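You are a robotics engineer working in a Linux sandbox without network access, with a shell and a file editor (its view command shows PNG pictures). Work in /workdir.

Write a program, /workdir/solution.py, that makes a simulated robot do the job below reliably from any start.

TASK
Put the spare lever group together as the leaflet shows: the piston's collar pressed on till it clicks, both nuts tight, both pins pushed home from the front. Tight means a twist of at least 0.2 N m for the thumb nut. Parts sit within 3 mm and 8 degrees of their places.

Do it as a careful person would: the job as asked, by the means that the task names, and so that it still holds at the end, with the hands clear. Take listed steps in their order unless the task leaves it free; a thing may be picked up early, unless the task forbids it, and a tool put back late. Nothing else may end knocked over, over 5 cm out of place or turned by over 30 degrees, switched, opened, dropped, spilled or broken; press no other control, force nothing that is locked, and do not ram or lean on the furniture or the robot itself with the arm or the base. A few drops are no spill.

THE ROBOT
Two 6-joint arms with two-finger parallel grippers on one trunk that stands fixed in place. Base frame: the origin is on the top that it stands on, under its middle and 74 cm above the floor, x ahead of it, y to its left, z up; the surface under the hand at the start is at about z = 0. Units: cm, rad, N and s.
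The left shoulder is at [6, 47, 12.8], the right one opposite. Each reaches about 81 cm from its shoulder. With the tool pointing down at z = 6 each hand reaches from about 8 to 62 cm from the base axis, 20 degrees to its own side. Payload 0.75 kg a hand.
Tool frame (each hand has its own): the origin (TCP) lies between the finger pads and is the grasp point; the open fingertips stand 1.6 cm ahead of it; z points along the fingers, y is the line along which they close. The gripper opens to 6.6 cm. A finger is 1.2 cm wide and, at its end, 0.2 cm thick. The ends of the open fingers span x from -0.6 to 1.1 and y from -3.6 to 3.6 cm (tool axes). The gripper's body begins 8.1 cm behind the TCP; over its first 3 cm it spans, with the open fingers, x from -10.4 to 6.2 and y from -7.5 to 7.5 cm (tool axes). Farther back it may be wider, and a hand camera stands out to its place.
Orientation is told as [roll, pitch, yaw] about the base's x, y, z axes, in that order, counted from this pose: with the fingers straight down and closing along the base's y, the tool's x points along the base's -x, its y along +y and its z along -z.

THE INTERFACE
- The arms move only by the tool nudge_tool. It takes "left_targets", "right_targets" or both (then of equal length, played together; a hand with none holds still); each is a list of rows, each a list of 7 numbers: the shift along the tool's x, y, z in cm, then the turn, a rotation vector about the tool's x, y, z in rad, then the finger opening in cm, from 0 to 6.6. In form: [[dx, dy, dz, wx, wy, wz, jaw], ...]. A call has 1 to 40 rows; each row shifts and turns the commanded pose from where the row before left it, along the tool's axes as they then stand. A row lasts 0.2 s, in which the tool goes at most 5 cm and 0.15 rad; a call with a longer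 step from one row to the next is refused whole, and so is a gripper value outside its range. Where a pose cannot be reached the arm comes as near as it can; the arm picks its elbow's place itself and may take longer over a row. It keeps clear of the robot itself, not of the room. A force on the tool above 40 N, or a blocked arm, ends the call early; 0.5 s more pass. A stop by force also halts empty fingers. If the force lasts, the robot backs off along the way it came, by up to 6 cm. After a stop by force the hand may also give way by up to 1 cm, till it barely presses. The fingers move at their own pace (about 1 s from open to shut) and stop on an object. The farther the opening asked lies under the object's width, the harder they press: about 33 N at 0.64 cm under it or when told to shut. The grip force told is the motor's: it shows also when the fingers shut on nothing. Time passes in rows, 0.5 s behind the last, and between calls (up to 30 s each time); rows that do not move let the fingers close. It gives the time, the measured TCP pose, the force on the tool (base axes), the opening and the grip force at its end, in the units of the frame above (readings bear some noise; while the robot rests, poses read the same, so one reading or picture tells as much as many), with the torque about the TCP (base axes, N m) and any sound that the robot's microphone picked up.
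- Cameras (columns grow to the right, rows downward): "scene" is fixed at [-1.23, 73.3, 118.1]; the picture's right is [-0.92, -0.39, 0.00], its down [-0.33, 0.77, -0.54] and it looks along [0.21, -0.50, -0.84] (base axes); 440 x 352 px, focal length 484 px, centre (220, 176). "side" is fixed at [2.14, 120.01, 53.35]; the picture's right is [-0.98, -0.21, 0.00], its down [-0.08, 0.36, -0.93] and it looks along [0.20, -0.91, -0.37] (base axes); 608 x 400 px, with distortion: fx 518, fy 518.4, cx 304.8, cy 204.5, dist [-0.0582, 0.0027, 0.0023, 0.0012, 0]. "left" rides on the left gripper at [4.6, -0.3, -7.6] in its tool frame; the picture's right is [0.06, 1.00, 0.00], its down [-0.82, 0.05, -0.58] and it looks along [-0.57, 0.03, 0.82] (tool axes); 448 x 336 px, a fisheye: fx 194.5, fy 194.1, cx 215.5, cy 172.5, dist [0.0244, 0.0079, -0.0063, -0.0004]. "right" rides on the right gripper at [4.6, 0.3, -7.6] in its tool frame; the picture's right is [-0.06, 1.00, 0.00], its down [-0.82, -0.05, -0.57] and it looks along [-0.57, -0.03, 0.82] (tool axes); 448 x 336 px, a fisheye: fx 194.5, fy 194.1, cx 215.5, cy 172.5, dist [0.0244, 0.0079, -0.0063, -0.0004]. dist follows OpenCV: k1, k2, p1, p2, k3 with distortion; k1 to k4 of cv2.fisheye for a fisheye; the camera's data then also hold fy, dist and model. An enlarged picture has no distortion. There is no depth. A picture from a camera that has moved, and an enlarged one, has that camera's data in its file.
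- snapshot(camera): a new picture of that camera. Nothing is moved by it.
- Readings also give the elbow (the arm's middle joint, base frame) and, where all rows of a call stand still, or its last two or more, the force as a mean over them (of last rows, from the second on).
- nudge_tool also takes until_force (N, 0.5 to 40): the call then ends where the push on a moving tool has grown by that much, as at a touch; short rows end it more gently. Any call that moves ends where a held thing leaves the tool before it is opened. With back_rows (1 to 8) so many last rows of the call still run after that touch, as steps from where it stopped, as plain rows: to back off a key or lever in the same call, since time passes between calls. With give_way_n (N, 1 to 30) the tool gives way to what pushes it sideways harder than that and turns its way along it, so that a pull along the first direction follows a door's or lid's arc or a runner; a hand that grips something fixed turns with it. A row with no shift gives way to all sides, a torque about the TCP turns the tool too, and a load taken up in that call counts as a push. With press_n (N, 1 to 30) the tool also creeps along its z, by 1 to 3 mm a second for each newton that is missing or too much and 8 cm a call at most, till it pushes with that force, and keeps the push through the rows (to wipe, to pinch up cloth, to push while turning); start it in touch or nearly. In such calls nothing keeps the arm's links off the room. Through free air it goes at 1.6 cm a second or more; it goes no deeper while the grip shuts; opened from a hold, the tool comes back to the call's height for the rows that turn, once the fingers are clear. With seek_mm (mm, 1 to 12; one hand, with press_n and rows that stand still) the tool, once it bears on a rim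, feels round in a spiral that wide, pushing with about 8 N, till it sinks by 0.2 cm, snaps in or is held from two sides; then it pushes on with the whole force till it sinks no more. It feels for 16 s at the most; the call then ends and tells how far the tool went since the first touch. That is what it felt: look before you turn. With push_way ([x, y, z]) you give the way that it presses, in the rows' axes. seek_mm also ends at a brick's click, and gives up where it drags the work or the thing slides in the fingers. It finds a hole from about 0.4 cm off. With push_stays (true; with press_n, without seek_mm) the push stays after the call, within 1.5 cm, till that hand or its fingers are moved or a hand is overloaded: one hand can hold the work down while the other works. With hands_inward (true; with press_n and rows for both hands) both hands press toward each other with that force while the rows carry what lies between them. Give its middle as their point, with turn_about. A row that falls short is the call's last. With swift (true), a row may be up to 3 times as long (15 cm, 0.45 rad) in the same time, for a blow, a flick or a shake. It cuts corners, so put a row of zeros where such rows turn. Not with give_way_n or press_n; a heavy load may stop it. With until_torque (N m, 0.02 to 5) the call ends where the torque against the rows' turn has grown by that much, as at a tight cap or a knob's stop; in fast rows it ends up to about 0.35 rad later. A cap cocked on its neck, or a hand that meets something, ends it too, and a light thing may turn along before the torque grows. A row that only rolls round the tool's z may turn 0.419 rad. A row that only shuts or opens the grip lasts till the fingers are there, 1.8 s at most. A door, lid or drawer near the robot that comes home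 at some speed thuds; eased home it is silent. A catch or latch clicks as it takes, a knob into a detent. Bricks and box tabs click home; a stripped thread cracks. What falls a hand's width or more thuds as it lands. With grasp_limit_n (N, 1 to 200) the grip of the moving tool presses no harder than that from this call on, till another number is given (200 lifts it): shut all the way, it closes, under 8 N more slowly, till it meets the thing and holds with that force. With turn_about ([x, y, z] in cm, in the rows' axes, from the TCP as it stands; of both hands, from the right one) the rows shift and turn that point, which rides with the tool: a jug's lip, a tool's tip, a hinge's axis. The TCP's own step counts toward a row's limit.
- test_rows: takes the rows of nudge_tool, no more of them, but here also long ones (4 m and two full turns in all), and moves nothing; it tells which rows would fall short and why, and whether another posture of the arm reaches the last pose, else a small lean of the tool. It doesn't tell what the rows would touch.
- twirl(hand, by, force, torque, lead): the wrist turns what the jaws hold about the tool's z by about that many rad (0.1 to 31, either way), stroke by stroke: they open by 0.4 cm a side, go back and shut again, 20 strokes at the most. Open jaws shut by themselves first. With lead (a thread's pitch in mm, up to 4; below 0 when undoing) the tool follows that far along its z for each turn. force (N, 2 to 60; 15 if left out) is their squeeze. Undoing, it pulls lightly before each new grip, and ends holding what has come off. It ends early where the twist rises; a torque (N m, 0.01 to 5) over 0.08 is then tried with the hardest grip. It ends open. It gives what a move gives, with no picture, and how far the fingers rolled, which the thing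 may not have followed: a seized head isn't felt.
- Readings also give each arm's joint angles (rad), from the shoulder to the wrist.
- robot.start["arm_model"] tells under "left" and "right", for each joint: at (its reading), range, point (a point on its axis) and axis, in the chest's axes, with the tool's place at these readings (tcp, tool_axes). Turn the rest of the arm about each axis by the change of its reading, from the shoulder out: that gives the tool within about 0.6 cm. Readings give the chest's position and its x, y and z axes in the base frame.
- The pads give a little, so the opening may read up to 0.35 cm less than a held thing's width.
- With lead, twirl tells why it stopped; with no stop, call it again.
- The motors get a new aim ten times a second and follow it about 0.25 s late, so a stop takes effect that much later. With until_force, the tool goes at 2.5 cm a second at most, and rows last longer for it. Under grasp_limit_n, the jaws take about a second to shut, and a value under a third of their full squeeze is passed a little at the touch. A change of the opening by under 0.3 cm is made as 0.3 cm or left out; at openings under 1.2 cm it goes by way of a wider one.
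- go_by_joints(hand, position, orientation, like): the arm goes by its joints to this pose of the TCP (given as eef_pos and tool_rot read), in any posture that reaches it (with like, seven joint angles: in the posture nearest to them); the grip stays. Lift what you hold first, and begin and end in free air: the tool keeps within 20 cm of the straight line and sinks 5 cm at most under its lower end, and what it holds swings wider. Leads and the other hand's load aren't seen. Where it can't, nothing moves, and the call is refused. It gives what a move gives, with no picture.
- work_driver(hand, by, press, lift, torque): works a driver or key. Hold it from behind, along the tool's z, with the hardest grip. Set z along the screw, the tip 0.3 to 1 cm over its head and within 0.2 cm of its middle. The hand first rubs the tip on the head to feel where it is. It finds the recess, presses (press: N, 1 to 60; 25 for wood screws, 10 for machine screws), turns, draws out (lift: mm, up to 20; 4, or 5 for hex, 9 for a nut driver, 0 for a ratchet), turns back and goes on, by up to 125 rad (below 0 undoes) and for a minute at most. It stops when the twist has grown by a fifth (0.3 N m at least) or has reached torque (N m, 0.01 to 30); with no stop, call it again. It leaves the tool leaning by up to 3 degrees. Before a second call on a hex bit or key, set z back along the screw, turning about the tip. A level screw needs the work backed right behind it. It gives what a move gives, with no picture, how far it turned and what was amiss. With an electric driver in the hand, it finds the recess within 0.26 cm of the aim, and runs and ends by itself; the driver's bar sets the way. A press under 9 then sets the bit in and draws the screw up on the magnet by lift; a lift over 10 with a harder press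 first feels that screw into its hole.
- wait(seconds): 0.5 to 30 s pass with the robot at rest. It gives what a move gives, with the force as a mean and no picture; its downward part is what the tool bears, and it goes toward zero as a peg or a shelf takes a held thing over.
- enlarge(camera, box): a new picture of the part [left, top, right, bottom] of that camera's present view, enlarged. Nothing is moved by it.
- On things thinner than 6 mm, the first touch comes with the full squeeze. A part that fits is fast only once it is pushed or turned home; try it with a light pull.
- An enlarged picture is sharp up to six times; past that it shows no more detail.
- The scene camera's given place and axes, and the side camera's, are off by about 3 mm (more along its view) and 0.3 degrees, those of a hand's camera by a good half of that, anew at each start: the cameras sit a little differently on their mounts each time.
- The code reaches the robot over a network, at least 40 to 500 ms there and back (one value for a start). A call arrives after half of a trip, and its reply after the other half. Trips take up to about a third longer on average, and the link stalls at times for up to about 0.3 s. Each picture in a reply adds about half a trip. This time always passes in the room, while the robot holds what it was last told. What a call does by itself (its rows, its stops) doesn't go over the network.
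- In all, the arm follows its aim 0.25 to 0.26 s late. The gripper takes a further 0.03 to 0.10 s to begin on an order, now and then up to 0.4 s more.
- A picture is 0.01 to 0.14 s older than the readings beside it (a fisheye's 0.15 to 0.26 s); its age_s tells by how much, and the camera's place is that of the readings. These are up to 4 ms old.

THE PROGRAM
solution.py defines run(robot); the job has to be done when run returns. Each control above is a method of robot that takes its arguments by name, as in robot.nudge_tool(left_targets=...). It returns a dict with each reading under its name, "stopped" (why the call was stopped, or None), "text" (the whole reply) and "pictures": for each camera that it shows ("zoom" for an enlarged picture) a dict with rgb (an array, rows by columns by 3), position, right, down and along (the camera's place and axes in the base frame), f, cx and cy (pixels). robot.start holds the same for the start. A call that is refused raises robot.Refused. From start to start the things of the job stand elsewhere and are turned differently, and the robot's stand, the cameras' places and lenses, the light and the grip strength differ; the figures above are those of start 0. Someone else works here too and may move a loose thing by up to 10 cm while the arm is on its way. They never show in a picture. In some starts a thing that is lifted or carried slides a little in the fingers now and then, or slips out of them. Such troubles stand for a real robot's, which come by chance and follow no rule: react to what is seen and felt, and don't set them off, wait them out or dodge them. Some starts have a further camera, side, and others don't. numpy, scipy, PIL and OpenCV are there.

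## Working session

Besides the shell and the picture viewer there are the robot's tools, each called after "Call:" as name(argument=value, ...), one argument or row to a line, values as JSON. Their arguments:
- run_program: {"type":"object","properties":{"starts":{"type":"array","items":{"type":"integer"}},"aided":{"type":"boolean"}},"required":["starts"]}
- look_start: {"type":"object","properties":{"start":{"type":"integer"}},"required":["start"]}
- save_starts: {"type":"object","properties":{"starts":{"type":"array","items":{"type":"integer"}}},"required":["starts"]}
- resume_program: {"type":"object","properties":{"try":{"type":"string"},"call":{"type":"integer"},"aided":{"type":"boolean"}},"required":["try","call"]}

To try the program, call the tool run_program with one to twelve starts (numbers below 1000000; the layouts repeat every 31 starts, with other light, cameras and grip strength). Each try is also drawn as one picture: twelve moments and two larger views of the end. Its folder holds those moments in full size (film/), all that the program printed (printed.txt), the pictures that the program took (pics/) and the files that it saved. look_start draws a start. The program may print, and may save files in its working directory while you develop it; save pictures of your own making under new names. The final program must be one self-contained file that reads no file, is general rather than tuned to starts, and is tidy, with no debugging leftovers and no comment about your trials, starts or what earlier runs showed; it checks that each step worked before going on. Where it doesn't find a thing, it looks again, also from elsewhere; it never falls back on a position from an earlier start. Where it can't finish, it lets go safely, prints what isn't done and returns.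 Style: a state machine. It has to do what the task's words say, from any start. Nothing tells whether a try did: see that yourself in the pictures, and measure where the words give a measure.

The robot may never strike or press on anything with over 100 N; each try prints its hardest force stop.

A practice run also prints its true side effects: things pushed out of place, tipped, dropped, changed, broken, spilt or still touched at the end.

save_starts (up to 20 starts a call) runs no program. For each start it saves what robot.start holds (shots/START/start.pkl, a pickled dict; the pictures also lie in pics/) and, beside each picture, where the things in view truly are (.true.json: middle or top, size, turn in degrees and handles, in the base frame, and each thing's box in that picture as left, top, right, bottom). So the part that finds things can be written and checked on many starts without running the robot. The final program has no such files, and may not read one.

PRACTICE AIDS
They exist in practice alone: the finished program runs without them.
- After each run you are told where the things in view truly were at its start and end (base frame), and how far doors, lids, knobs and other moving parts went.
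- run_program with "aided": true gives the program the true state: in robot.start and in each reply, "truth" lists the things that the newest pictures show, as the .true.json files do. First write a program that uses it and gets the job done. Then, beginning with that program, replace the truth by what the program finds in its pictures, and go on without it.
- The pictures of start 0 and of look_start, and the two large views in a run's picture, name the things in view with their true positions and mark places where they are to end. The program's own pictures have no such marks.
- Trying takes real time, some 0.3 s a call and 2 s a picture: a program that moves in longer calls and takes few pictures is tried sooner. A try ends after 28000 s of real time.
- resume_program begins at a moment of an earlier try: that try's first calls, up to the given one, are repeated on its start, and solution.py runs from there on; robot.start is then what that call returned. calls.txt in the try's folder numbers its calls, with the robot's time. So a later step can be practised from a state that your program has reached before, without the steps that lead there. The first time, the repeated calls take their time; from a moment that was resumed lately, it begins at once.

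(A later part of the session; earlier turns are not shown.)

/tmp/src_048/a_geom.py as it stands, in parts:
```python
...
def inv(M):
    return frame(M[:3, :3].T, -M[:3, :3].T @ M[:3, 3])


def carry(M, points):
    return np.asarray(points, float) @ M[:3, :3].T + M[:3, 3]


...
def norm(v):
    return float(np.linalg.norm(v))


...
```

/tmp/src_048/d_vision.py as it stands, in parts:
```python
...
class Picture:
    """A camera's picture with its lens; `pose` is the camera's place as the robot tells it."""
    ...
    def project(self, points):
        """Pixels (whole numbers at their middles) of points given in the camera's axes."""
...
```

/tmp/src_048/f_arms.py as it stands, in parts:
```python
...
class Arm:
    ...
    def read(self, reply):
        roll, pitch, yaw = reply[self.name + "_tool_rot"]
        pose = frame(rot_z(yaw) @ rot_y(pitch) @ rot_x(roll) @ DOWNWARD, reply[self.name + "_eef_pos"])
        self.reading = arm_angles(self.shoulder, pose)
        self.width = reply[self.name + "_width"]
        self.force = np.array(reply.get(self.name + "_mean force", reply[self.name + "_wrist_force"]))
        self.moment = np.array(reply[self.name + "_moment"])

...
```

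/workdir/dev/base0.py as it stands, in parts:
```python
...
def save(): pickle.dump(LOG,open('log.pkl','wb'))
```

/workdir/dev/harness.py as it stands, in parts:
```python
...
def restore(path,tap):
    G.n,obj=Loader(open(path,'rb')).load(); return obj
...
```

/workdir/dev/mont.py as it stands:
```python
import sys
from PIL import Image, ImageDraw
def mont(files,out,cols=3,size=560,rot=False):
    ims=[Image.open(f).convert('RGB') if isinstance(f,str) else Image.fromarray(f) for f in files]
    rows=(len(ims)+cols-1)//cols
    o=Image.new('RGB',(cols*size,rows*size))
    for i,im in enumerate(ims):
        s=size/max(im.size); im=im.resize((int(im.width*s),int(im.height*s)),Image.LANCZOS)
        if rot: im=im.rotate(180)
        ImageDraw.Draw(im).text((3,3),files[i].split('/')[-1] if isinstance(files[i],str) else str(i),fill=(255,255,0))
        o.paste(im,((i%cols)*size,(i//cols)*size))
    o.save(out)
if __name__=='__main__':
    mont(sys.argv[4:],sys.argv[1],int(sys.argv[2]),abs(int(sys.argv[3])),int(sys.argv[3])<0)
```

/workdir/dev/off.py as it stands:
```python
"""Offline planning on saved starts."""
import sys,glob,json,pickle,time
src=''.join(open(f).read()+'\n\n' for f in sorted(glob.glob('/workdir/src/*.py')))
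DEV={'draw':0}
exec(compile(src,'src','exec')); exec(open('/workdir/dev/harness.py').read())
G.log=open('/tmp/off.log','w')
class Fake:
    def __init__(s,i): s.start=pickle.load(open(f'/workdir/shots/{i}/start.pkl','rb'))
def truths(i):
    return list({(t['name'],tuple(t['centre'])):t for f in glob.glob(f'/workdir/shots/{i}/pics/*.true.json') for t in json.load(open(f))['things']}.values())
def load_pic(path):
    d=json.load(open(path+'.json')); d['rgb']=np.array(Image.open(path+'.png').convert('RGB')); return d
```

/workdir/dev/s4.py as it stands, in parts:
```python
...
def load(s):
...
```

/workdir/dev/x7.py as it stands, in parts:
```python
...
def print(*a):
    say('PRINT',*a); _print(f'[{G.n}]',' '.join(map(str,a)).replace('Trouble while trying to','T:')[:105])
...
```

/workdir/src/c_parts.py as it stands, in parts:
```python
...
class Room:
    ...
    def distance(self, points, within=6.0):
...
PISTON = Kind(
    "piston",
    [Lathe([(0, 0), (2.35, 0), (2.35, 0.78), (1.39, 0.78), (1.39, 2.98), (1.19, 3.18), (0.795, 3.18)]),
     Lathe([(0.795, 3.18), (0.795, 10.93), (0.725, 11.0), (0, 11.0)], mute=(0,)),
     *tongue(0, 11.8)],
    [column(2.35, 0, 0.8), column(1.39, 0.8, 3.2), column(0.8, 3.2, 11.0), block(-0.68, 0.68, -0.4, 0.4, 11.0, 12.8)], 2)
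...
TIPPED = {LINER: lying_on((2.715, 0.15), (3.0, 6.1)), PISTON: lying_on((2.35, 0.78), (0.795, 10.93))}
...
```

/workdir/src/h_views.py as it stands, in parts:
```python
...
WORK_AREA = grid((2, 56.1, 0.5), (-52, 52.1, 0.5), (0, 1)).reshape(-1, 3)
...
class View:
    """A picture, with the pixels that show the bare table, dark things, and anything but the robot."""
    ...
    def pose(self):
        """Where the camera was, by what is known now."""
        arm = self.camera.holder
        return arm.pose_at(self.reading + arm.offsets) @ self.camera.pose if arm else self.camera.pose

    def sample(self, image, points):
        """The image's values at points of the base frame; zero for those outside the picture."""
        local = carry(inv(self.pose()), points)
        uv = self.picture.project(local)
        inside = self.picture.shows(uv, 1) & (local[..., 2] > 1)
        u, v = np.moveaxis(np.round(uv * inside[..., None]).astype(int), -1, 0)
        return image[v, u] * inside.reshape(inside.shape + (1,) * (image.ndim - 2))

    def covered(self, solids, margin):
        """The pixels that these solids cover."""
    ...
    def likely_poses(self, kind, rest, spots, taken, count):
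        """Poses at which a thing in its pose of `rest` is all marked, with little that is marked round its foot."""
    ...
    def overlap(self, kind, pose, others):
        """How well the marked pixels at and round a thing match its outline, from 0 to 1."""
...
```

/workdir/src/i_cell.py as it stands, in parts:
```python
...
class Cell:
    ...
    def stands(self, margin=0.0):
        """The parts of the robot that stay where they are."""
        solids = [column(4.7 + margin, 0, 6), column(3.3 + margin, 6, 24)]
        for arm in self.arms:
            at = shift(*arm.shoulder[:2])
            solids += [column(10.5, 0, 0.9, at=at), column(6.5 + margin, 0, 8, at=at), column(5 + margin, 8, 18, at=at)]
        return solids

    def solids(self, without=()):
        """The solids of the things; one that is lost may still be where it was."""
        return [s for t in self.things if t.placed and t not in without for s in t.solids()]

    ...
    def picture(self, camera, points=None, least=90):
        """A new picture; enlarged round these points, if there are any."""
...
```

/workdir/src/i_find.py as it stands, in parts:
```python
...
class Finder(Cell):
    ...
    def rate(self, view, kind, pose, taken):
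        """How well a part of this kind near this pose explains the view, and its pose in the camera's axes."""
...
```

Call:
run_program(
  starts=[31,43,48,51,55,57],
  aided=true,
)

```text
start 31: the program ran to its end; ended at 434 s after 366 calls; force stops 0; side effects: none; picture: runs/052_start31/film.png
truly, at the start (base frame, cm): spare group head middle [27.0, 6.0, 7.9], turned 89.0 degrees; cylinder liner middle [47.2, 15.1, 3.2], turned 58.0 degrees; piston middle [42.8, 34.7, 6.4], turned -104.0 degrees; piston seal middle [23.0, 31.2, 0.4], turned -112.0 degrees; piston seal middle [28.5, 39.6, 0.4], turned -136.0 degrees; spacer ring middle [39.2, 6.1, 0.4], turned 13.0 degrees; cylinder cover middle [29.2, -18.7, 2.3], turned -63.0 degrees; hand lever middle [42.4, -19.5, 3.9], turned -63.0 degrees; cross pin middle [36.0, -26.0, 3.4], turned -63.0 degrees; cross pin middle [38.2, -30.4, 3.4], turned -63.0 degrees; piston collar middle [34.5, 25.3, 0.8], turned -52.0 degrees; thumb nut middle [26.9, -29.9, 1.6], turned -63.0 degrees; thumb nut middle [31.8, -35.2, 1.6], turned 98.0 degrees; parts board middle [34.3, -23.4, 2.4], turned -63.0 degrees; lever group leaflet middle [64.3, 2.2, 13.3], turned -91.0 degrees; mill crank middle [41.6, 49.2, 16.3], turned -90.0 degrees
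truly, at the end (base frame, cm): spare group head middle [27.0, 6.0, 7.9], turned 89.0 degrees; cylinder liner middle [47.2, 15.1, 3.2], turned 58.0 degrees; piston middle [35.4, 43.7, 1.5], turned 85.0 degrees; piston seal middle [23.0, 31.2, 0.4], turned -112.0 degrees; piston seal middle [28.4, 39.6, 0.4], turned -137.0 degrees; spacer ring middle [39.2, 6.1, 0.4], turned 13.0 degrees; cylinder cover middle [29.2, -18.7, 2.3], turned -63.0 degrees; hand lever middle [42.4, -19.5, 3.9], turned -63.0 degrees; cross pin middle [36.0, -26.0, 3.4], turned -63.0 degrees; cross pin middle [38.2, -30.4, 3.4], turned -63.0 degrees; piston collar middle [34.5, 25.3, 0.8], turned -52.0 degrees; thumb nut middle [26.9, -29.9, 1.6], turned -63.0 degrees; thumb nut middle [31.8, -35.2, 1.6], turned 98.0 degrees; mill crank middle [41.6, 49.2, 16.3], turned -90.0 degrees; crank nut middle [41.6, 53.4, 16.3], turned -90.0 degrees; mill hopper middle [41.6, 53.4, 11.5], turned -90.0 degrees
[366] FAILED piston lost [([35.4, 43.7, 1.5], 99)]
calls 366 t 431.6 real 457 cpu 124

start 43: the program ran to its end; ended at 342 s after 346 calls; force stops 0; side effects: none; picture: runs/052_start43/film.png
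truly, at the start (base frame, cm): spare group head middle [39.3, 6.4, 7.9], turned -74.0 degrees; cylinder liner middle [29.7, 23.5, 3.2], turned 173.0 degrees; piston middle [46.1, 31.8, 6.4], turned -139.0 degrees; piston seal middle [29.0, 37.8, 0.4], turned 118.0 degrees; piston seal middle [9.7, 15.1, 0.4], turned 73.0 degrees; spacer ring middle [24.2, 12.1, 0.4], turned -131.0 degrees; cylinder cover middle [28.6, -12.9, 2.3], turned -91.0 degrees; hand lever middle [40.0, -19.7, 3.9], turned -91.0 degrees; cross pin middle [31.4, -22.5, 3.4], turned -91.0 degrees; cross pin middle [31.3, -27.5, 3.4], turned -91.0 degrees; piston collar middle [40.7, 24.2, 0.8], turned -97.0 degrees; thumb nut middle [20.0, -21.4, 1.6], turned 146.0 degrees; thumb nut middle [21.4, -27.8, 1.6], turned -91.0 degrees; parts board middle [31.0, -19.5, 2.4], turned -91.0 degrees; lever group leaflet middle [62.0, 0.4, 13.3], turned -85.0 degrees; mill crank middle [41.6, 49.2, 16.3], turned -90.0 degrees
truly, at the end (base frame, cm): spare group head middle [39.3, 6.4, 7.9], turned -74.0 degrees; cylinder liner middle [29.7, 23.5, 3.2], turned 173.0 degrees; piston middle [37.7, 26.0, 1.5], turned 37.0 degrees; piston seal middle [29.0, 37.8, 0.4], turned 118.0 degrees; piston seal middle [9.7, 15.1, 0.4], turned 73.0 degrees; spacer ring middle [24.2, 12.1, 0.4], turned -131.0 degrees; cylinder cover middle [28.6, -12.9, 2.3], turned -91.0 degrees; hand lever middle [40.0, -19.7, 3.9], turned -91.0 degrees; cross pin middle [31.4, -22.5, 3.4], turned -91.0 degrees; cross pin middle [31.3, -27.5, 3.4], turned -91.0 degrees; piston collar middle [40.7, 24.2, 0.8], turned -97.0 degrees; thumb nut middle [20.0, -21.4, 1.6], turned 146.0 degrees; thumb nut middle [21.4, -27.8, 1.6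], turned -91.0 degrees; mill crank middle [41.6, 49.2, 16.3], turned -90.0 degrees; crank nut middle [41.6, 53.4, 16.3], turned -90.0 degrees; mill hopper middle [41.6, 53.4, 11.5], turned -90.0 degrees
[346] FAILED piston lost [([37.7, 26.0, 1.5], 98)]
calls 346 t 339.6 real 439 cpu 129

start 48: the program ran to its end; ended at 393 s after 328 calls; force stops 0; side effects: none; picture: runs/052_start48/film.png
truly, at the start (base frame, cm): spare group head middle [22.6, 3.9, 7.9], turned 92.0 degrees; cylinder liner middle [41.3, 14.6, 3.2], turned -15.0 degrees; piston middle [43.5, 29.8, 6.4], turned -131.0 degrees; piston seal middle [4.6, 12.2, 0.4], turned 91.0 degrees; piston seal middle [12.6, 32.5, 0.4], turned -155.0 degrees; spacer ring middle [22.5, 19.1, 0.4], turned -83.0 degrees; cylinder cover middle [21.5, -19.0, 2.3], turned -87.0 degrees; hand lever middle [33.4, -24.9, 3.9], turned -87.0 degrees; cross pin middle [24.9, -28.3, 3.4], turned -87.0 degrees; cross pin middle [25.2, -33.3, 3.4], turned -87.0 degrees; piston collar middle [30.7, 21.3, 0.8], turned -120.0 degrees; thumb nut middle [15.0, -28.4, 1.6], turned -87.0 degrees; thumb nut middle [15.6, -36.2, 1.6], turned 148.0 degrees; crank nut middle [36.6, 48.4, 16.3], turned -90.0 degrees; mill crank middle [36.6, 44.2, 16.3], turned -90.0 degrees; mill hopper middle [36.6, 48.4, 11.5], turned -90.0 degrees
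truly, at the end (base frame, cm): spare group head middle [22.6, 3.9, 7.9], turned 92.0 degrees; cylinder liner middle [41.3, 14.6, 3.2], turned -15.0 degrees; piston middle [32.4, 32.2, 1.5], turned -100.0 degrees; piston seal middle [4.6, 12.2, 0.4], turned 91.0 degrees; piston seal middle [12.6, 32.5, 0.4], turned -155.0 degrees; spacer ring middle [22.5, 19.1, 0.4], turned -83.0 degrees; cylinder cover middle [21.5, -19.0, 2.3], turned -87.0 degrees; hand lever middle [33.4, -24.9, 3.9], turned -87.0 degrees; cross pin middle [24.9, -28.3, 3.4], turned -87.0 degrees; cross pin middle [25.2, -33.3, 3.4], turned -87.0 degrees; piston collar middle [30.7, 21.3, 0.8], turned -120.0 degrees; thumb nut middle [15.0, -28.4, 1.6], turned -87.0 degrees; thumb nut middle [15.6, -36.2, 1.6], turned 148.0 degrees; crank nut middle [36.6, 48.4, 16.3], turned -90.0 degrees; mill crank middle [36.6, 44.2, 16.3], turned -90.0 degrees; mill hopper middle [36.6, 48.4, 11.5], turned -90.0 degrees
[328] FAILED piston lost [([32.4, 32.2, 1.5], 99)]
calls 328 t 390.1 real 435 cpu 124

start 51: the program ran to its end; ended at 400 s after 361 calls; force stops 0; side effects: none; picture: runs/052_start51/film.png
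truly, at the start (base frame, cm): spare group head middle [21.5, 3.7, 7.9], turned -75.0 degrees; cylinder liner middle [32.3, 29.1, 3.2], turned -88.0 degrees; piston middle [47.3, 26.7, 6.4], turned -85.0 degrees; piston seal middle [46.4, 9.0, 0.4], turned 91.0 degrees; piston seal middle [41.4, -2.0, 0.4], turned -14.0 degrees; spacer ring middle [16.1, 26.2, 0.4], turned 98.0 degrees; cylinder cover middle [32.5, -18.1, 2.3], turned -89.0 degrees; hand lever middle [44.1, -24.5, 3.9], turned -89.0 degrees; cross pin middle [35.5, -27.5, 3.4], turned -89.0 degrees; cross pin middle [35.6, -32.5, 3.4], turned -89.0 degrees; piston collar middle [38.5, 10.5, 0.8], turned -89.0 degrees; thumb nut middle [25.6, -27.2, 1.6], turned -89.0 degrees; thumb nut middle [25.7, -33.2, 1.6], turned -89.0 degrees; lever group leaflet middle [63.9, -3.4, 13.3], turned -91.0 degrees; parts board middle [35.1, -24.5, 2.4], turned -89.0 degrees; mill crank middle [41.6, 49.2, 16.3], turned -90.0 degrees
truly, at the end (base frame, cm): spare group head middle [21.5, 3.7, 7.9], turned -75.0 degrees; cylinder liner middle [31.2, 28.9, 3.2], turned -69.0 degrees; piston middle [34.0, 31.8, 1.5], turned -119.0 degrees; piston seal middle [46.4, 9.0, 0.4], turned 91.0 degrees; piston seal middle [41.4, -2.0, 0.4], turned -14.0 degrees; spacer ring middle [16.1, 26.2, 0.4], turned 98.0 degrees; cylinder cover middle [32.5, -18.1, 2.3], turned -89.0 degrees; hand lever middle [44.1, -24.5, 3.9], turned -89.0 degrees; cross pin middle [35.5, -27.5, 3.4], turned -89.0 degrees; cross pin middle [35.6, -32.5, 3.4], turned -89.0 degrees; piston collar middle [38.5, 10.5, 0.8], turned -89.0 degrees; thumb nut middle [25.6, -27.2, 1.6], turned -89.0 degrees; thumb nut middle [25.7, -33.2, 1.6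], turned -89.0 degrees; mill crank middle [41.6, 49.2, 16.3], turned -90.0 degrees; crank nut middle [41.6, 53.4, 16.3], turned -90.0 degrees; mill hopper middle [41.6, 53.4, 11.5], turned -90.0 degrees
[361] FAILED piston lost [([34.0, 31.8, 1.5], 99)]
calls 361 t 397.9 real 458 cpu 126

start 55: the program ran to its end; ended at 360 s after 331 calls; force stops 0; side effects: none; picture: runs/052_start55/film.png
truly, at the start (base frame, cm): spare group head middle [34.7, -3.8, 7.9], turned -90.0 degrees; cylinder liner middle [46.8, -2.1, 3.2], turned -135.0 degrees; piston middle [48.5, 20.4, 6.4], turned -105.0 degrees; piston seal middle [46.8, 7.7, 0.4], turned -82.0 degrees; piston seal middle [19.0, -8.4, 0.4], turned -43.0 degrees; spacer ring middle [30.5, 23.7, 0.4], turned 90.0 degrees; cylinder cover middle [29.0, -24.4, 2.3], turned -95.0 degrees; hand lever middle [39.8, -32.1, 3.9], turned -95.0 degrees; cross pin middle [31.0, -34.2, 3.4], turned -95.0 degrees; cross pin middle [30.5, -39.2, 3.4], turned -95.0 degrees; piston collar middle [40.6, 18.2, 0.8], turned -119.0 degrees; thumb nut middle [21.2, -32.7, 1.6], turned -95.0 degrees; thumb nut middle [20.6, -38.7, 1.6], turned -95.0 degrees; crank nut middle [41.6, 43.4, 16.3], turned -90.0 degrees; mill crank middle [41.6, 39.2, 16.3], turned -90.0 degrees; mill hopper middle [41.6, 43.4, 11.5], turned -90.0 degrees
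truly, at the end (base frame, cm): spare group head middle [34.7, -3.8, 7.9], turned -90.0 degrees; cylinder liner middle [46.8, -2.1, 3.2], turned -135.0 degrees; piston middle [57.7, 13.9, 1.7], turned 169.0 degrees; piston seal middle [46.8, 7.7, 0.4], turned -82.0 degrees; piston seal middle [19.0, -8.4, 0.4], turned -43.0 degrees; spacer ring middle [30.5, 23.7, 0.4], turned 90.0 degrees; cylinder cover middle [29.0, -24.4, 2.3], turned -95.0 degrees; hand lever middle [39.8, -32.1, 3.9], turned -95.0 degrees; cross pin middle [31.0, -34.2, 3.4], turned -95.0 degrees; cross pin middle [30.5, -39.2, 3.4], turned -95.0 degrees; piston collar middle [40.6, 18.2, 0.8], turned -119.0 degrees; thumb nut middle [21.2, -32.7, 1.6], turned -95.0 degrees; thumb nut middle [20.6, -38.7, 1.6], turned -95.0 degrees; crank nut middle [41.6, 43.4, 16.3], turned -90.0 degrees; mill crank middle [41.6, 39.2, 16.3], turned -90.0 degrees; mill hopper middle [41.6, 43.4, 11.5], turned -90.0 degrees
[331] FAILED piston lost [([57.7, 13.9, 1.7], 97)]
calls 331 t 357.6 real 436 cpu 120

start 57: the program ran to its end; ended at 457 s after 341 calls; force stops 0; side effects: none; picture: runs/052_start57/film.png
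truly, at the start (base frame, cm): spare group head middle [30.5, 3.4, 7.9], turned -97.0 degrees; cylinder liner middle [40.3, 21.3, 3.2], turned -108.0 degrees; piston middle [43.5, 34.2, 6.4], turned 19.0 degrees; piston seal middle [14.7, 12.0, 0.4], turned 95.0 degrees; piston seal middle [13.2, 26.6, 0.4], turned -2.0 degrees; spacer ring middle [26.4, 35.5, 0.4], turned -110.0 degrees; cylinder cover middle [27.0, -18.6, 2.3], turned -90.0 degrees; hand lever middle [38.5, -25.2, 3.9], turned -90.0 degrees; cross pin middle [29.9, -28.1, 3.4], turned -90.0 degrees; cross pin middle [29.9, -33.1, 3.4], turned -90.0 degrees; piston collar middle [24.8, 23.4, 0.8], turned -59.0 degrees; thumb nut middle [20.0, -27.6, 1.6], turned -90.0 degrees; thumb nut middle [20.0, -33.6, 1.6], turned -90.0 degrees; parts board middle [29.5, -25.1, 2.4], turned -90.0 degrees; lever group leaflet middle [56.8, 1.5, 13.3], turned -89.0 degrees
truly, at the end (base frame, cm): spare group head middle [30.5, 3.4, 7.9], turned -97.0 degrees; cylinder liner middle [40.3, 21.3, 3.2], turned -108.0 degrees; piston middle [32.3, 31.9, 1.5], turned 125.0 degrees; piston seal middle [14.7, 12.0, 0.4], turned 95.0 degrees; piston seal middle [13.2, 26.6, 0.4], turned -2.0 degrees; spacer ring middle [26.4, 35.5, 0.4], turned -110.0 degrees; cylinder cover middle [27.0, -18.6, 2.3], turned -90.0 degrees; hand lever middle [38.5, -25.2, 3.9], turned -90.0 degrees; cross pin middle [29.9, -28.1, 3.4], turned -90.0 degrees; cross pin middle [29.9, -33.1, 3.4], turned -90.0 degrees; piston collar middle [24.8, 23.4, 0.8], turned -59.0 degrees; thumb nut middle [20.0, -27.6, 1.6], turned -90.0 degrees; thumb nut middle [20.0, -33.6, 1.6], turned -90.0 degrees; mill crank middle [36.6, 49.2, 16.3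], turned -90.0 degrees; crank nut middle [36.6, 53.4, 16.3], turned -90.0 degrees; mill hopper middle [36.6, 53.4, 11.5], turned -90.0 degrees
[341] FAILED piston lost [([32.3, 31.9, 1.5], 99)]
calls 341 t 453.4 real 480 cpu 138
```

```bash
cd /workdir && for s in 31 43 48 51 55 57; do echo == $s; sed -n '/DROPPED/,$p' runs/052_start$s/log.txt | grep -a -E "rate \w+ piston" | sort -k10 -n -r | awk '{print $1,$4,$6,$7,$8,$9,$10,$11,$12}' | sort -k5 -r | head -40 | awk '{printf "%s | ",$0} END {print ""}' | cut -c1-700; done; P=runs/052_start57; grep -a DROPPED $P/log.txt; ls $P/pics | grep png | grep -v zoom | awk -F_ '$1>120 && $1<260' | tr '\n' ' '
```

```text
== 31
175 scene [39.89 -9.1 ] 0.09 edges 0.15  | 345 scene [39.84 -9.05] 0.11 edges 0.19   | 225 scene [39.87 -9.08] 0.11 edges 0.18   | 152 scene [39.9 -9.1] 0.10 edges 0.18   | 134 scene [39.91 -9.11] 0.10 edges 0.17   | 240 scene [39.86 -9.06] 0.09 edges 0.24   | 361 scene [39.84 -9.03] 0.09 edges 0.23   | 211 scene [39.88 -9.09] 0.08 edges 0.23   | 331 scene [39.85 -9.06] 0.08 edges 0.22   | 295 scene [39.86 -9.06] 0.08 edges 0.21   | 272 scene [39.86 -9.06] 0.08 edges 0.21   | 253 scene [39.86 -9.07] 0.07 edges 0.18   | 366 right [ 28.29 -35.89] 0.05 edges 0.10  | 247 right [ 28.48 -35.39] 0.05 edges 0.09  | 244 right [ 28.3 -35.03] 0.04 edges 0.08  | 366 right [ 27.03 -33.39] 0.06 edges 0.12
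== 43
312 scene [34.47 -9.2 ] 0.08 edges 0.15  | 341 scene [19.26 -9. ] 0.06 edges 0.12  | 218 right [40.34 27.85] 0.18 edges 0.23   | 278 scene [34.48 -9.21] 0.09 edges 0.17   | 140 scene [35.67 -9.31] 0.09 edges 0.17   | 238 scene [31.68 -9.17] 0.08 edges 0.16   | 225 scene [37.26 -9.26] 0.08 edges 0.16   | 124 scene [33.26 -9.27] 0.08 edges 0.16   | 325 scene [37.26 -9.24] 0.07 edges 0.14   | 256 scene [31.67 -9.17] 0.07 edges 0.14   | 238 scene [34.48 -9.21] 0.07 edges 0.14   | 238 scene [19.28 -9.02] 0.07 edges 0.14   | 208 scene [36.85 -9.31] 0.07 edges 0.14   | 208 scene [33.65 -9.27] 0.07 edges 0.14   | 195 scene [36.85 -9.31] 0.07 edges 0.14   | 341 scene [37.26 -9.22] 0.07 edges 0.13   |
== 48
208 right [ 13.95 -31.41] 0.08 edges 0.16  | 318 right [ 13.87 -30.15] 0.05 edges 0.13  | 208 right [ 13.76 -28.61] 0.07 edges 0.20  | 318 right [ 13.28 -27.38] 0.08 edges 0.17  | 318 right [ 12.98 -22.99] 0.06 edges 0.13  | 208 right [ 13.22 -20.63] 0.05 edges 0.09  | 318 right [ 12.73 -19.4 ] 0.09 edges 0.16 | 208 right [ 13. -17.44] 0.09 edges 0.17  | 173 scene [ 14.44 -15.37] 0.05 edges 0.10  | 130 scene [ 14.85 -15.34] 0.06 edges 0.13  | 115 scene [ 14.85 -15.34] 0.06 edges 0.12  | 151 scene [ 14.85 -15.34] 0.05 edges 0.10  | 188 scene [ 14.84 -15.33] 0.06 edges 0.13  | 200 scene [ 14.84 -15.33] 0.05 edges 0.11  | 214 scene [ 14.86 -15.31] 0.06 edges 0.12  | 121 side [ 16.05 -15.26] 0.0
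== 51
317 right [ 28.63 -35.09] 0.04 edges 0.11  | 328 right [ 33.42 -35.08] 0.08 edges 0.16  | 328 right [ 30.22 -35.08] 0.07 edges 0.12  | 317 right [ 31.43 -35.08] 0.05 edges 0.13  | 328 right [ 40.22 -35.07] 0.12 edges 0.27  | 328 right [ 36.62 -35.07] 0.10 edges 0.20  | 196 right [ 24.19 -35.05] 0.09 edges 0.20  | 196 right [ 28.99 -35.03] 0.06 edges 0.11  | 124 right [ 28.58 -35.03] 0.05 edges 0.10  | 124 right [ 31.38 -35.02] 0.07 edges 0.14  | 206 right [ 33.38 -35. ] 0.05 edges 0.11 | 206 right [ 36.58 -34.99] 0.09 edges 0.19  | 206 right [ 40.58 -34.98] 0.11 edges 0.28  | 361 right [ 23.43 -34.69] 0.08 edges 0.17  | 328 right [ 45.02 -34.66] 0.08 edges 0.20  | 124 right [ 23.78 -34.65] 0
== 55
294 right [ 34.88 -41.57] 0.06 edges 0.12  | 112 right [ 33.67 -41.12] 0.08 edges 0.16  | 182 right [ 33.73 -41.07] 0.09 edges 0.17  | 294 right [ 31.73 -40.89] 0.06 edges 0.13  | 112 right [ 30.89 -40.86] 0.11 edges 0.22  | 182 right [ 30.94 -40.82] 0.09 edges 0.17  | 182 right [ 25.73 -40.75] 0.06 edges 0.12  | 294 right [ 24.52 -40.64] 0.05 edges 0.11  | 112 right [ 23.28 -40.57] 0.08 edges 0.18  | 294 right [ 27.75 -40.53] 0.06 edges 0.15  | 182 right [ 22.94 -40.49] 0.07 edges 0.17  | 112 right [ 26.11 -40.42] 0.07 edges 0.16  | 112 right [ 20.09 -40.28] 0.08 edges 0.18  | 294 right [ 20.14 -40.24] 0.08 edges 0.19  | 182 right [ 19.75 -40.21] 0.08 edges 0.19  | 118 scene [ 19.96 -28.61]
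== 57
115 right [ 33.65 -35.99] 0.06 edges 0.13  | 115 right [ 30.85 -35.96] 0.06 edges 0.13  | 188 right [ 29.21 -35.93] 0.08 edges 0.16  | 115 right [ 27.25 -35.92] 0.06 edges 0.15  | 303 right [ 29.98 -35.91] 0.07 edges 0.15  | 188 right [ 26.01 -35.9 ] 0.06 edges 0.15 | 115 right [ 24.45 -35.89] 0.05 edges 0.13  | 303 right [ 27.18 -35.88] 0.06 edges 0.15  | 188 right [ 22.81 -35.86] 0.08 edges 0.15  | 303 right [ 23.98 -35.84] 0.06 edges 0.13  | 303 right [ 21.18 -35.81] 0.08 edges 0.18  | 224 right [ 34.79 -35.58] 0.07 edges 0.14  | 341 right [ 32.4 -35.51] 0.08 edges 0.15  | 177 scene [ 17.66 -35.44] 0.11 edges 0.21  | 224 right [ 23.6 -35.44] 0.06 edges 0.12  | 121 scene [ 17.65 -35.43] 0.
 104  148.8  DROPPED
129_left.png 134_right.png 137_scene.png 143_side.png 153_left.png 154_scene.png 161_left.png 170_left.png 176_scene.png 186_left.png 196_left.png 197_scene.png 208_left.png 213_right.png 215_scene.png 222_right.png 226_right.png 227_scene.png 236_right.png 241_right.png 243_scene.png 251_right.png 253_left.png 254_right.png 257_scene.png 
```

```bash
cd /workdir && P=runs/052_start57; ls $P | grep ck_; cat $P/pics/129_left.json | head -c 600; echo; python3 - <<'E'
import pickle,glob,os
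P='/workdir/runs/052_start57'
C=pickle.load(open(P+'/calls.pkl','rb'))
sn=[(n,k['camera']) for n,name,k,r in C if name=='snapshot']
fs=sorted(os.path.basename(f) for f in glob.glob(P+'/pics/*.png') if 'zoom' not in f)
print(len(sn),len(fs)); print(sn[:8],fs[:14]); print(sn[-4:],fs[-4:])
E
python3 dev/mont.py /tmp/m.png 3 448 $P/pics/129_left.png $P/pics/137_scene.png $P/pics/153_left.png $P/pics/161_left.png $P/pics/170_left.png $P/pics/186_left.png
```

```text
ck_t224.pkl
ck_t341.pkl
{"position": [37.69, 30.58, 42.94], "right": [-0.4432, 0.8956, -0.0385], "down": [0.5935, 0.3254, 0.7361], "along": [0.6718, 0.3034, -0.6758], "f": 194.5, "cx": 215.5, "cy": 172.5, "fy": 194.1, "dist": [0.0244, 0.0079, -0.0063, -0.0004], "model": "fisheye", "age_s": 0.188}
65 69
[(16, 'scene'), (28, 'side'), (31, 'left'), (32, 'scene'), (35, 'left'), (42, 'left'), (43, 'scene'), (48, 'left')] ['000_left.png', '000_right.png', '000_scene.png', '000_side.png', '020_scene.png', '034_side.png', '038_left.png', '039_scene.png', '042_left.png', '051_left.png', '052_scene.png', '058_left.png', '066_left.png', '067_scene.png']
[(325, 'right'), (329, 'right'), (331, 'scene'), (340, 'right')] ['358_right.png', '362_right.png', '364_scene.png', '373_right.png']
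```

View /tmp/m.png

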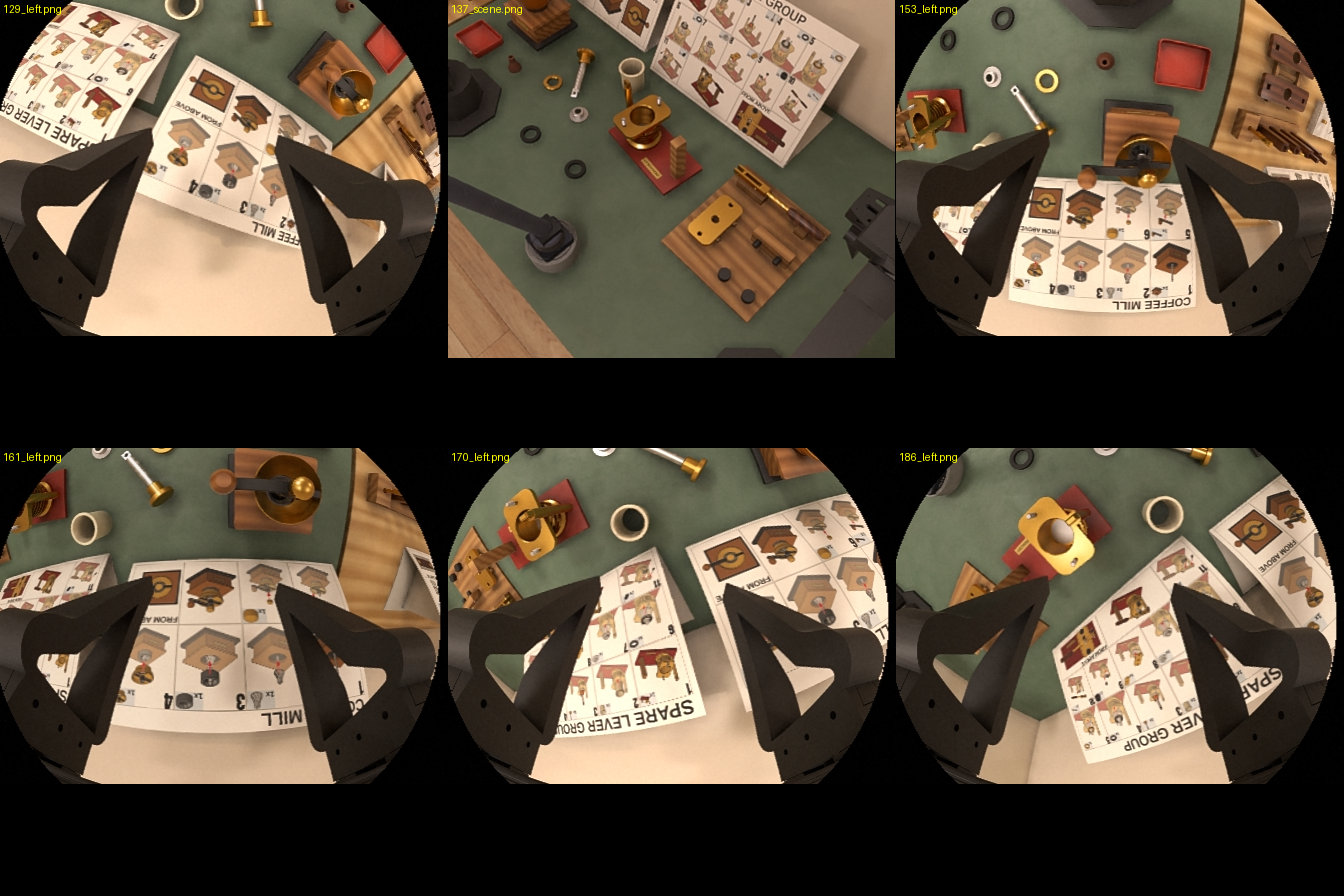

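```bash
cd /workdir && cat > dev/rv.py <<'E'
"""Replay the snapshots of a run as Views."""
exec(open('/workdir/dev/off.py').read())
import os
def views(P,first,last):
    ck=sorted(glob.glob(P+'/ck_t*.pkl'),key=lambda f:int(f.split('_t')[-1][:-4]))[0]
    job=restore(ck,None); cell=job.cell
    C=pickle.load(open(P+'/calls.pkl','rb'))
    fs=sorted((f[:-4] for f in glob.glob(P+'/pics/*.png') if 'zoom' not in f and '/000_' not in f),key=lambda f:int(os.path.basename(f).split('_')[0]))
    i=0
    for n,name,k,r in C:
        if 'left_eef_pos' in r:
            for arm in cell.arms: arm.read(r)
        if name=='snapshot':
            f=fs[i]; i+=1
            if first<=n<=last:
                cam=next(c for c in cell.fixed_cameras+[a.camera for a in cell.arms] if c.name==k['camera'])
                arms=[s for arm in cell.arms if arm is not cam.holder for s in arm.solids()]
                yield job,n,View(Picture(load_pic(f)),cam,cell.stands()+arms),r
def dropped_at(P): return [int(l.split()[0]) for l in open(P+'/log.txt',errors='ignore') if 'DROPPED' in l]
E
cat > /tmp/t6.py <<'E'
exec(open('/workdir/dev/rv.py').read())
T={'31':(35.4,43.7),'43':(37.7,26),'48':(32.4,32.2),'51':(34,31.8),'55':(57.7,13.9),'57':(32.3,31.9)}
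for s in sys.argv[1:]:
    P=f'/workdir/runs/052_start{s}'; d=dropped_at(P)[0]; out=[]
    for job,n,view,r in views(P,d,d+75):
        cell=job.cell; thing=job.piston
        known=cell.solids([t for t in cell.things if t.lost]); taken=view.covered(known,0); t0=time.time()
        poses=view.likely_poses(PISTON,TIPPED[PISTON],WORK_AREA,taken,5)
        vis=view.sample(view.open&~taken,np.array([[*T[s],1.5]]))[0]
        res=[(norm(carry(p,PISTON.middle)[:2]-T[s]),cell.rate(view,PISTON,p,taken)[0]) for p in poses]
        print(s,n,view.camera.name,'visible' if vis else '-',' '.join(f'{a:.1f}:{b:.2f}' for a,b in res),f'{time.time()-t0:.1f}s')
E
python3 /tmp/t6.py 57 48 43
```

```text
57 109 left - 16.9:0.12 25.3:0.09 23.3:0.08 16.8:0.12 19.5:0.08 1.2s
57 114 right -  0.1s
57 116 scene visible 16.2:0.09 55.7:0.12 19.9:0.11 48.8:0.19 19.8:0.11 1.0s
57 122 side visible 24.3:0.08 23.4:0.12 22.7:0.14 21.9:0.13 0.5:0.17 1.3s
57 131 left visible 18.0:0.09 21.3:0.10 19.9:0.05 22.9:0.14 16.3:0.11 0.8s
57 132 scene visible 16.2:0.08 55.7:0.09 19.5:0.15 48.8:0.19 20.4:0.17 0.8s
57 139 left visible 23.5:0.12 23.8:0.08 17.0:0.05 25.8:0.13 24.3:0.15 0.8s
57 147 left visible 19.5:0.10 23.8:0.10 25.0:0.08 22.7:0.11 24.2:0.12 1.0s
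57 152 scene visible 55.7:0.09 16.1:0.11 19.4:0.11 48.8:0.19 20.3:0.10 1.0s
57 162 left - 19.0:0.14 20.0:0.10 23.8:0.06 23.3:0.12 23.1:0.05 1.3s
57 171 left visible 23.5:0.15 20.5:0.11 0.9:0.29 19.5:0.14 19.1:0.12 0.7s
57 172 scene visible 55.7:0.09 48.8:0.19 49.6:0.09 50.4:0.13 0.8:0.27 1.0s
48 104 left visible 12.0:0.10 32.9:0.11 25.4:0.07 26.1:0.10 11.4:0.10 1.0s
48 109 right -  0.1s
48 110 scene - 33.9:0.12 33.4:0.10 33.6:0.11 32.8:0.14 34.5:0.17 0.8s
48 116 side visible 18.4:0.11 18.0:0.08 33.2:0.11 17.6:0.11 16.6:0.10 1.3s
48 124 left visible 16.5:0.08 26.4:0.06 12.2:0.09 15.0:0.04 25.0:0.12 1.1s
48 125 scene - 33.9:0.13 33.6:0.10 33.6:0.11 33.5:0.17 33.2:0.11 0.7s
48 133 left visible 13.7:0.09 23.6:0.08 29.6:0.11 23.3:0.10 18.8:0.08 1.0s
48 141 left visible 18.7:0.09 18.2:0.11 32.6:0.07 35.5:0.14 19.6:0.07 0.9s
48 146 scene - 34.6:0.13 34.1:0.12 34.0:0.12 33.2:0.12 33.5:0.17 0.9s
48 157 left - 34.1:0.09 18.6:0.11 19.6:0.12 19.7:0.09 33.4:0.09 1.2s
48 167 left visible 23.6:0.12 22.4:0.13 23.1:0.14 22.7:0.11 17.3:0.09 0.8s
48 168 scene - 63.8:0.07 66.7:0.14 61.3:0.05 69.4:0.15 66.9:0.08 0.5s
43 115 left - 23.3:0.11 23.2:0.11 19.2:0.07 24.4:0.07 27.9:0.10 0.8s
43 118 right -  0.1s
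43 119 scene - 27.8:0.09 23.6:0.09 22.7:0.10 23.5:0.12 28.8:0.13 0.7s
43 125 side visible 18.2:0.12 17.8:0.12 12.9:0.12 11.0:0.13 18.7:0.09 1.2s
43 134 left - 24.6:0.10 24.9:0.15 28.0:0.13 22.3:0.13 27.4:0.14 0.9s
43 135 scene - 20.8:0.11 26.1:0.11 29.6:0.09 24.2:0.10 29.1:0.12 0.7s
43 144 left visible 23.1:0.08 26.3:0.09 30.5:0.08 27.4:0.09 23.9:0.08 0.8s
43 151 left visible 20.7:0.08 19.2:0.09 19.5:0.11 22.2:0.11 27.9:0.11 0.9s
43 156 scene - 27.6:0.08 24.0:0.10 23.2:0.17 23.3:0.11 24.7:0.12 0.7s
43 167 left visible 18.7:0.11 17.9:0.09 18.7:0.11 23.3:0.10 19.6:0.09 1.0s
43 174 left visible 22.4:0.16 18.3:0.11 19.0:0.11 23.1:0.15 24.5:0.12 0.6s
43 175 scene visible 19.8:0.09 20.7:0.09 27.8:0.09 18.3:0.10 18.8:0.14 0.8s
43 185 left visible 22.2:0.12 20.0:0.09 20.1:0.09 27.4:0.13 26.4:0.06 1.0s
```

```bash
cd /workdir && cat > /tmp/t7.py <<'E'
exec(open('/workdir/dev/rv.py').read())
sys.path.insert(0,'/workdir/dev'); from mont import mont
T={'31':(35.4,43.7),'43':(37.7,26),'48':(32.4,32.2),'51':(34,31.8),'55':(57.7,13.9),'57':(32.3,31.9)}
ims=[]
for s,ns in (('57',(116,139,131)),('48',(104,124,133)),('43',(144,151,175))):
    P=f'/workdir/runs/052_start{s}'
    for job,n,view,r in views(P,min(ns),max(ns)):
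        if n not in ns: continue
        u,v=view.picture.project(carry(inv(view.pose()),np.array([*T[s],1.5]))).astype(int)
        im=view.picture.rgb.copy(); m=im.copy(); m[view.table]=(0,80,0); m[~view.table]=255; m[~view.open]//=2
        y0,x0=max(0,v-40),max(0,u-40)
        ims.append(np.vstack([im[y0:y0+80,x0:x0+80],m[y0:y0+80,x0:x0+80]]))
o=np.hstack(ims); Image.fromarray(o).resize((o.shape[1]*2,o.shape[0]*2),Image.NEAREST).save('/tmp/m.png')
E
python3 /tmp/t7.py
```

```text
(no output)
```

View /tmp/m.png

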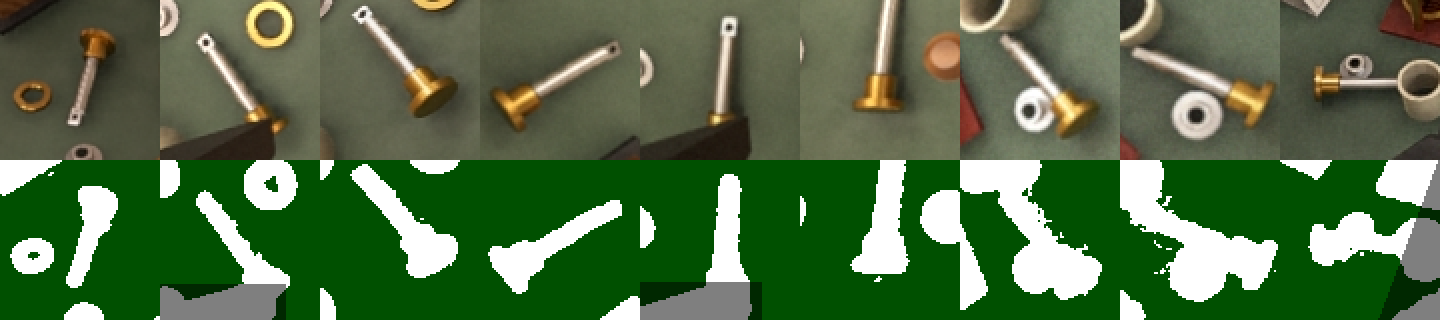

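```bash
cd /workdir && cat > /tmp/t6.py <<'E'
exec(open('/workdir/dev/rv.py').read())
T={'31':(35.4,43.7),'43':(37.7,26),'48':(32.4,32.2),'51':(34,31.8),'55':(57.7,13.9),'57':(32.3,31.9)}
for s in sys.argv[1:]:
    P=f'/workdir/runs/052_start{s}'; d=dropped_at(P)[0]; out=[]
    for job,n,view,r in views(P,d,d+75):
        cell=job.cell; thing=job.piston
        known=cell.solids([t for t in cell.things if t.lost]); taken=view.covered(known,0); t0=time.time()
        if not view.sample(view.open&~taken,np.array([[*T[s],1.5]]))[0]: continue
        poses=view.likely_poses(PISTON,TIPPED[PISTON],WORK_AREA,taken,60); t1=time.time()
        res=[(view.overlap(PISTON,p,taken),i,norm(carry(p,PISTON.middle)[:2]-T[s]),cell.clutter.distance(carry(p,PISTON.points)).min()) for i,p in enumerate(poses)]
        res.sort(reverse=True)
        print(s,n,view.camera.name,len(poses),' '.join(f'{o:.2f}#{i}@{a:.1f}c{c:.1f}' for o,i,a,c in res[:4]),f'{t1-t0:.1f}s {time.time()-t1:.1f}s')
E
python3 /tmp/t6.py 57 48 43 31 51
```

```text
57 116 scene 34 0.69#10@0.8c10.0 0.52#3@48.8c-0.0 0.52#4@19.8c-0.0 0.52#0@16.2c-0.0 0.8s 0.3s
57 122 side 39 0.70#4@0.5c9.4 0.63#8@6.1c6.1 0.62#5@1.5c7.2 0.62#14@19.9c-0.0 1.1s 0.3s
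57 131 left 33 0.71#24@0.5c8.7 0.52#30@23.5c-0.0 0.51#8@20.0c-0.0 0.51#15@24.8c-0.0 0.5s 0.3s
57 132 scene 35 0.70#10@0.8c10.0 0.57#4@20.4c-0.0 0.52#3@48.8c-0.0 0.52#0@16.2c-0.0 0.8s 0.3s
57 139 left 42 0.61#3@25.8c-0.0 0.60#8@1.2c9.7 0.60#16@24.8c-0.0 0.59#21@23.9c-0.0 0.6s 0.4s
57 147 left 36 0.78#30@0.5c9.4 0.55#15@20.8c-0.0 0.54#27@18.8c-0.0 0.52#3@22.7c-0.0 0.6s 0.3s
57 152 scene 35 0.69#8@0.8c10.0 0.55#1@16.1c-0.0 0.52#3@48.8c-0.0 0.51#0@55.7c-0.0 0.8s 0.3s
57 171 left 17 0.77#2@0.9c9.3 0.57#13@18.0c-0.0 0.56#15@18.8c-0.0 0.54#10@20.6c-0.0 0.3s 0.2s
57 172 scene 42 0.69#4@0.8c10.0 0.57#11@22.4c-0.0 0.54#32@14.9c-0.0 0.53#1@48.8c-0.0 0.8s 0.3s
48 104 left 32 0.75#16@0.3c5.8 0.52#2@25.4c-0.0 0.52#9@26.2c-0.0 0.52#3@26.1c-0.0 0.7s 0.3s
48 116 side 55 0.67#37@31.9c-0.0 0.65#25@24.4c-0.0 0.64#33@36.1c-0.0 0.63#21@35.2c-0.0 1.2s 0.4s
48 124 left 38 0.50#32@22.6c-0.0 0.49#20@19.3c-0.0 0.48#7@18.3c-0.0 0.48#4@25.0c-0.0 0.7s 0.3s
48 133 left 58 0.71#35@0.3c6.5 0.58#27@21.4c-0.0 0.50#20@18.4c-0.0 0.49#19@18.0c-0.0 0.7s 0.5s
48 141 left 39 0.79#28@0.8c5.4 0.58#3@35.5c-0.0 0.54#24@14.4c-0.0 0.54#2@32.6c-0.0 0.5s 0.3s
48 167 left 28 0.68#6@0.5c6.1 0.60#0@23.6c-0.0 0.59#10@11.4c-0.0 0.57#8@17.5c-0.0 0.4s 0.3s
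43 125 side 52 0.70#49@17.4c2.0 0.70#6@22.0c1.6 0.70#5@18.9c2.6 0.67#2@12.9c1.4 0.8s 0.4s
43 144 left 42 0.68#20@0.5c9.3 0.57#41@3.6c9.8 0.52#35@22.3c-0.0 0.49#10@18.8c-0.0 0.5s 0.3s
43 151 left 28 0.64#16@0.5c9.3 0.61#3@22.2c-0.0 0.52#4@27.9c-0.0 0.52#26@21.2c-0.0 0.5s 0.2s
43 167 left 39 0.62#24@0.5c9.8 0.62#34@3.2c9.4 0.60#6@20.1c-0.0 0.59#13@22.6c-0.0 0.5s 0.3s
43 174 left 16 0.59#0@22.4c-0.0 0.58#1@18.3c-0.0 0.56#5@22.0c-0.0 0.56#7@20.5c-0.0 0.2s 0.1s
43 175 scene 41 0.55#38@0.2c9.4 0.55#0@19.8c-0.0 0.52#23@18.0c-0.0 0.49#39@3.3c10.7 0.5s 0.3s
43 185 left 30 0.62#27@1.2c9.9 0.53#17@24.7c-0.0 0.52#3@27.4c-0.0 0.52#22@27.1c-0.0 0.5s 0.3s
31 123 left 36 0.55#6@0.4c-0.0 0.48#22@22.7c-0.0 0.47#11@22.6c-0.0 0.47#14@13.8c-0.0 0.4s 0.2s
31 129 scene 46 0.58#26@65.8c-0.0 0.57#20@33.2c-0.0 0.54#36@37.8c-0.0 0.51#1@34.9c-0.0 0.4s 0.3s
31 135 side 58 0.61#26@26.5c20.0 0.58#39@47.5c-0.0 0.57#4@22.8c16.8 0.56#51@41.2c-0.0 0.4s 0.4s
31 146 left 34 0.57#8@25.9c-0.0 0.53#24@24.7c-0.0 0.49#30@22.0c-0.0 0.49#32@20.4c-0.0 0.4s 0.3s
31 147 scene 48 0.54#18@58.5c-0.0 0.53#29@62.1c-0.0 0.53#23@54.4c-0.0 0.52#37@65.8c-0.0 0.4s 0.3s
31 155 left 45 0.52#17@20.3c-0.0 0.50#23@9.5c-0.0 0.49#4@21.3c-0.0 0.49#43@26.2c-0.0 0.4s 0.3s
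31 170 scene 44 0.56#20@33.9c-0.0 0.55#38@35.2c-0.0 0.52#26@65.8c-0.0 0.50#11@22.1c-0.0 0.3s 0.3s
31 187 left 18 0.76#8@0.8c0.5 0.61#9@29.4c-0.0 0.57#0@28.6c-0.0 0.57#13@21.4c-0.0 0.2s 0.1s
31 188 scene 59 0.52#39@58.3c-0.0 0.52#42@65.8c-0.0 0.51#41@62.3c-0.0 0.51#22@36.5c-0.0 0.5s 0.4s
51 118 left 31 0.54#30@0.8c7.0 0.54#26@52.1c-0.0 0.54#19@48.9c-0.0 0.54#18@56.1c-0.0 0.4s 0.2s
51 141 left 28 0.56#22@23.8c-0.0 0.54#7@26.2c-0.0 0.53#20@24.9c-0.0 0.52#10@17.5c-0.0 0.4s 0.2s
51 151 left 43 0.67#8@6.5c9.4 0.60#26@0.8c9.2 0.53#39@25.5c-0.0 0.49#41@4.7c13.7 0.4s 0.4s
51 158 left 31 0.78#25@0.2c8.7 0.61#3@26.5c-0.0 0.59#21@21.4c-0.0 0.55#28@34.2c-0.0 0.5s 0.2s
```

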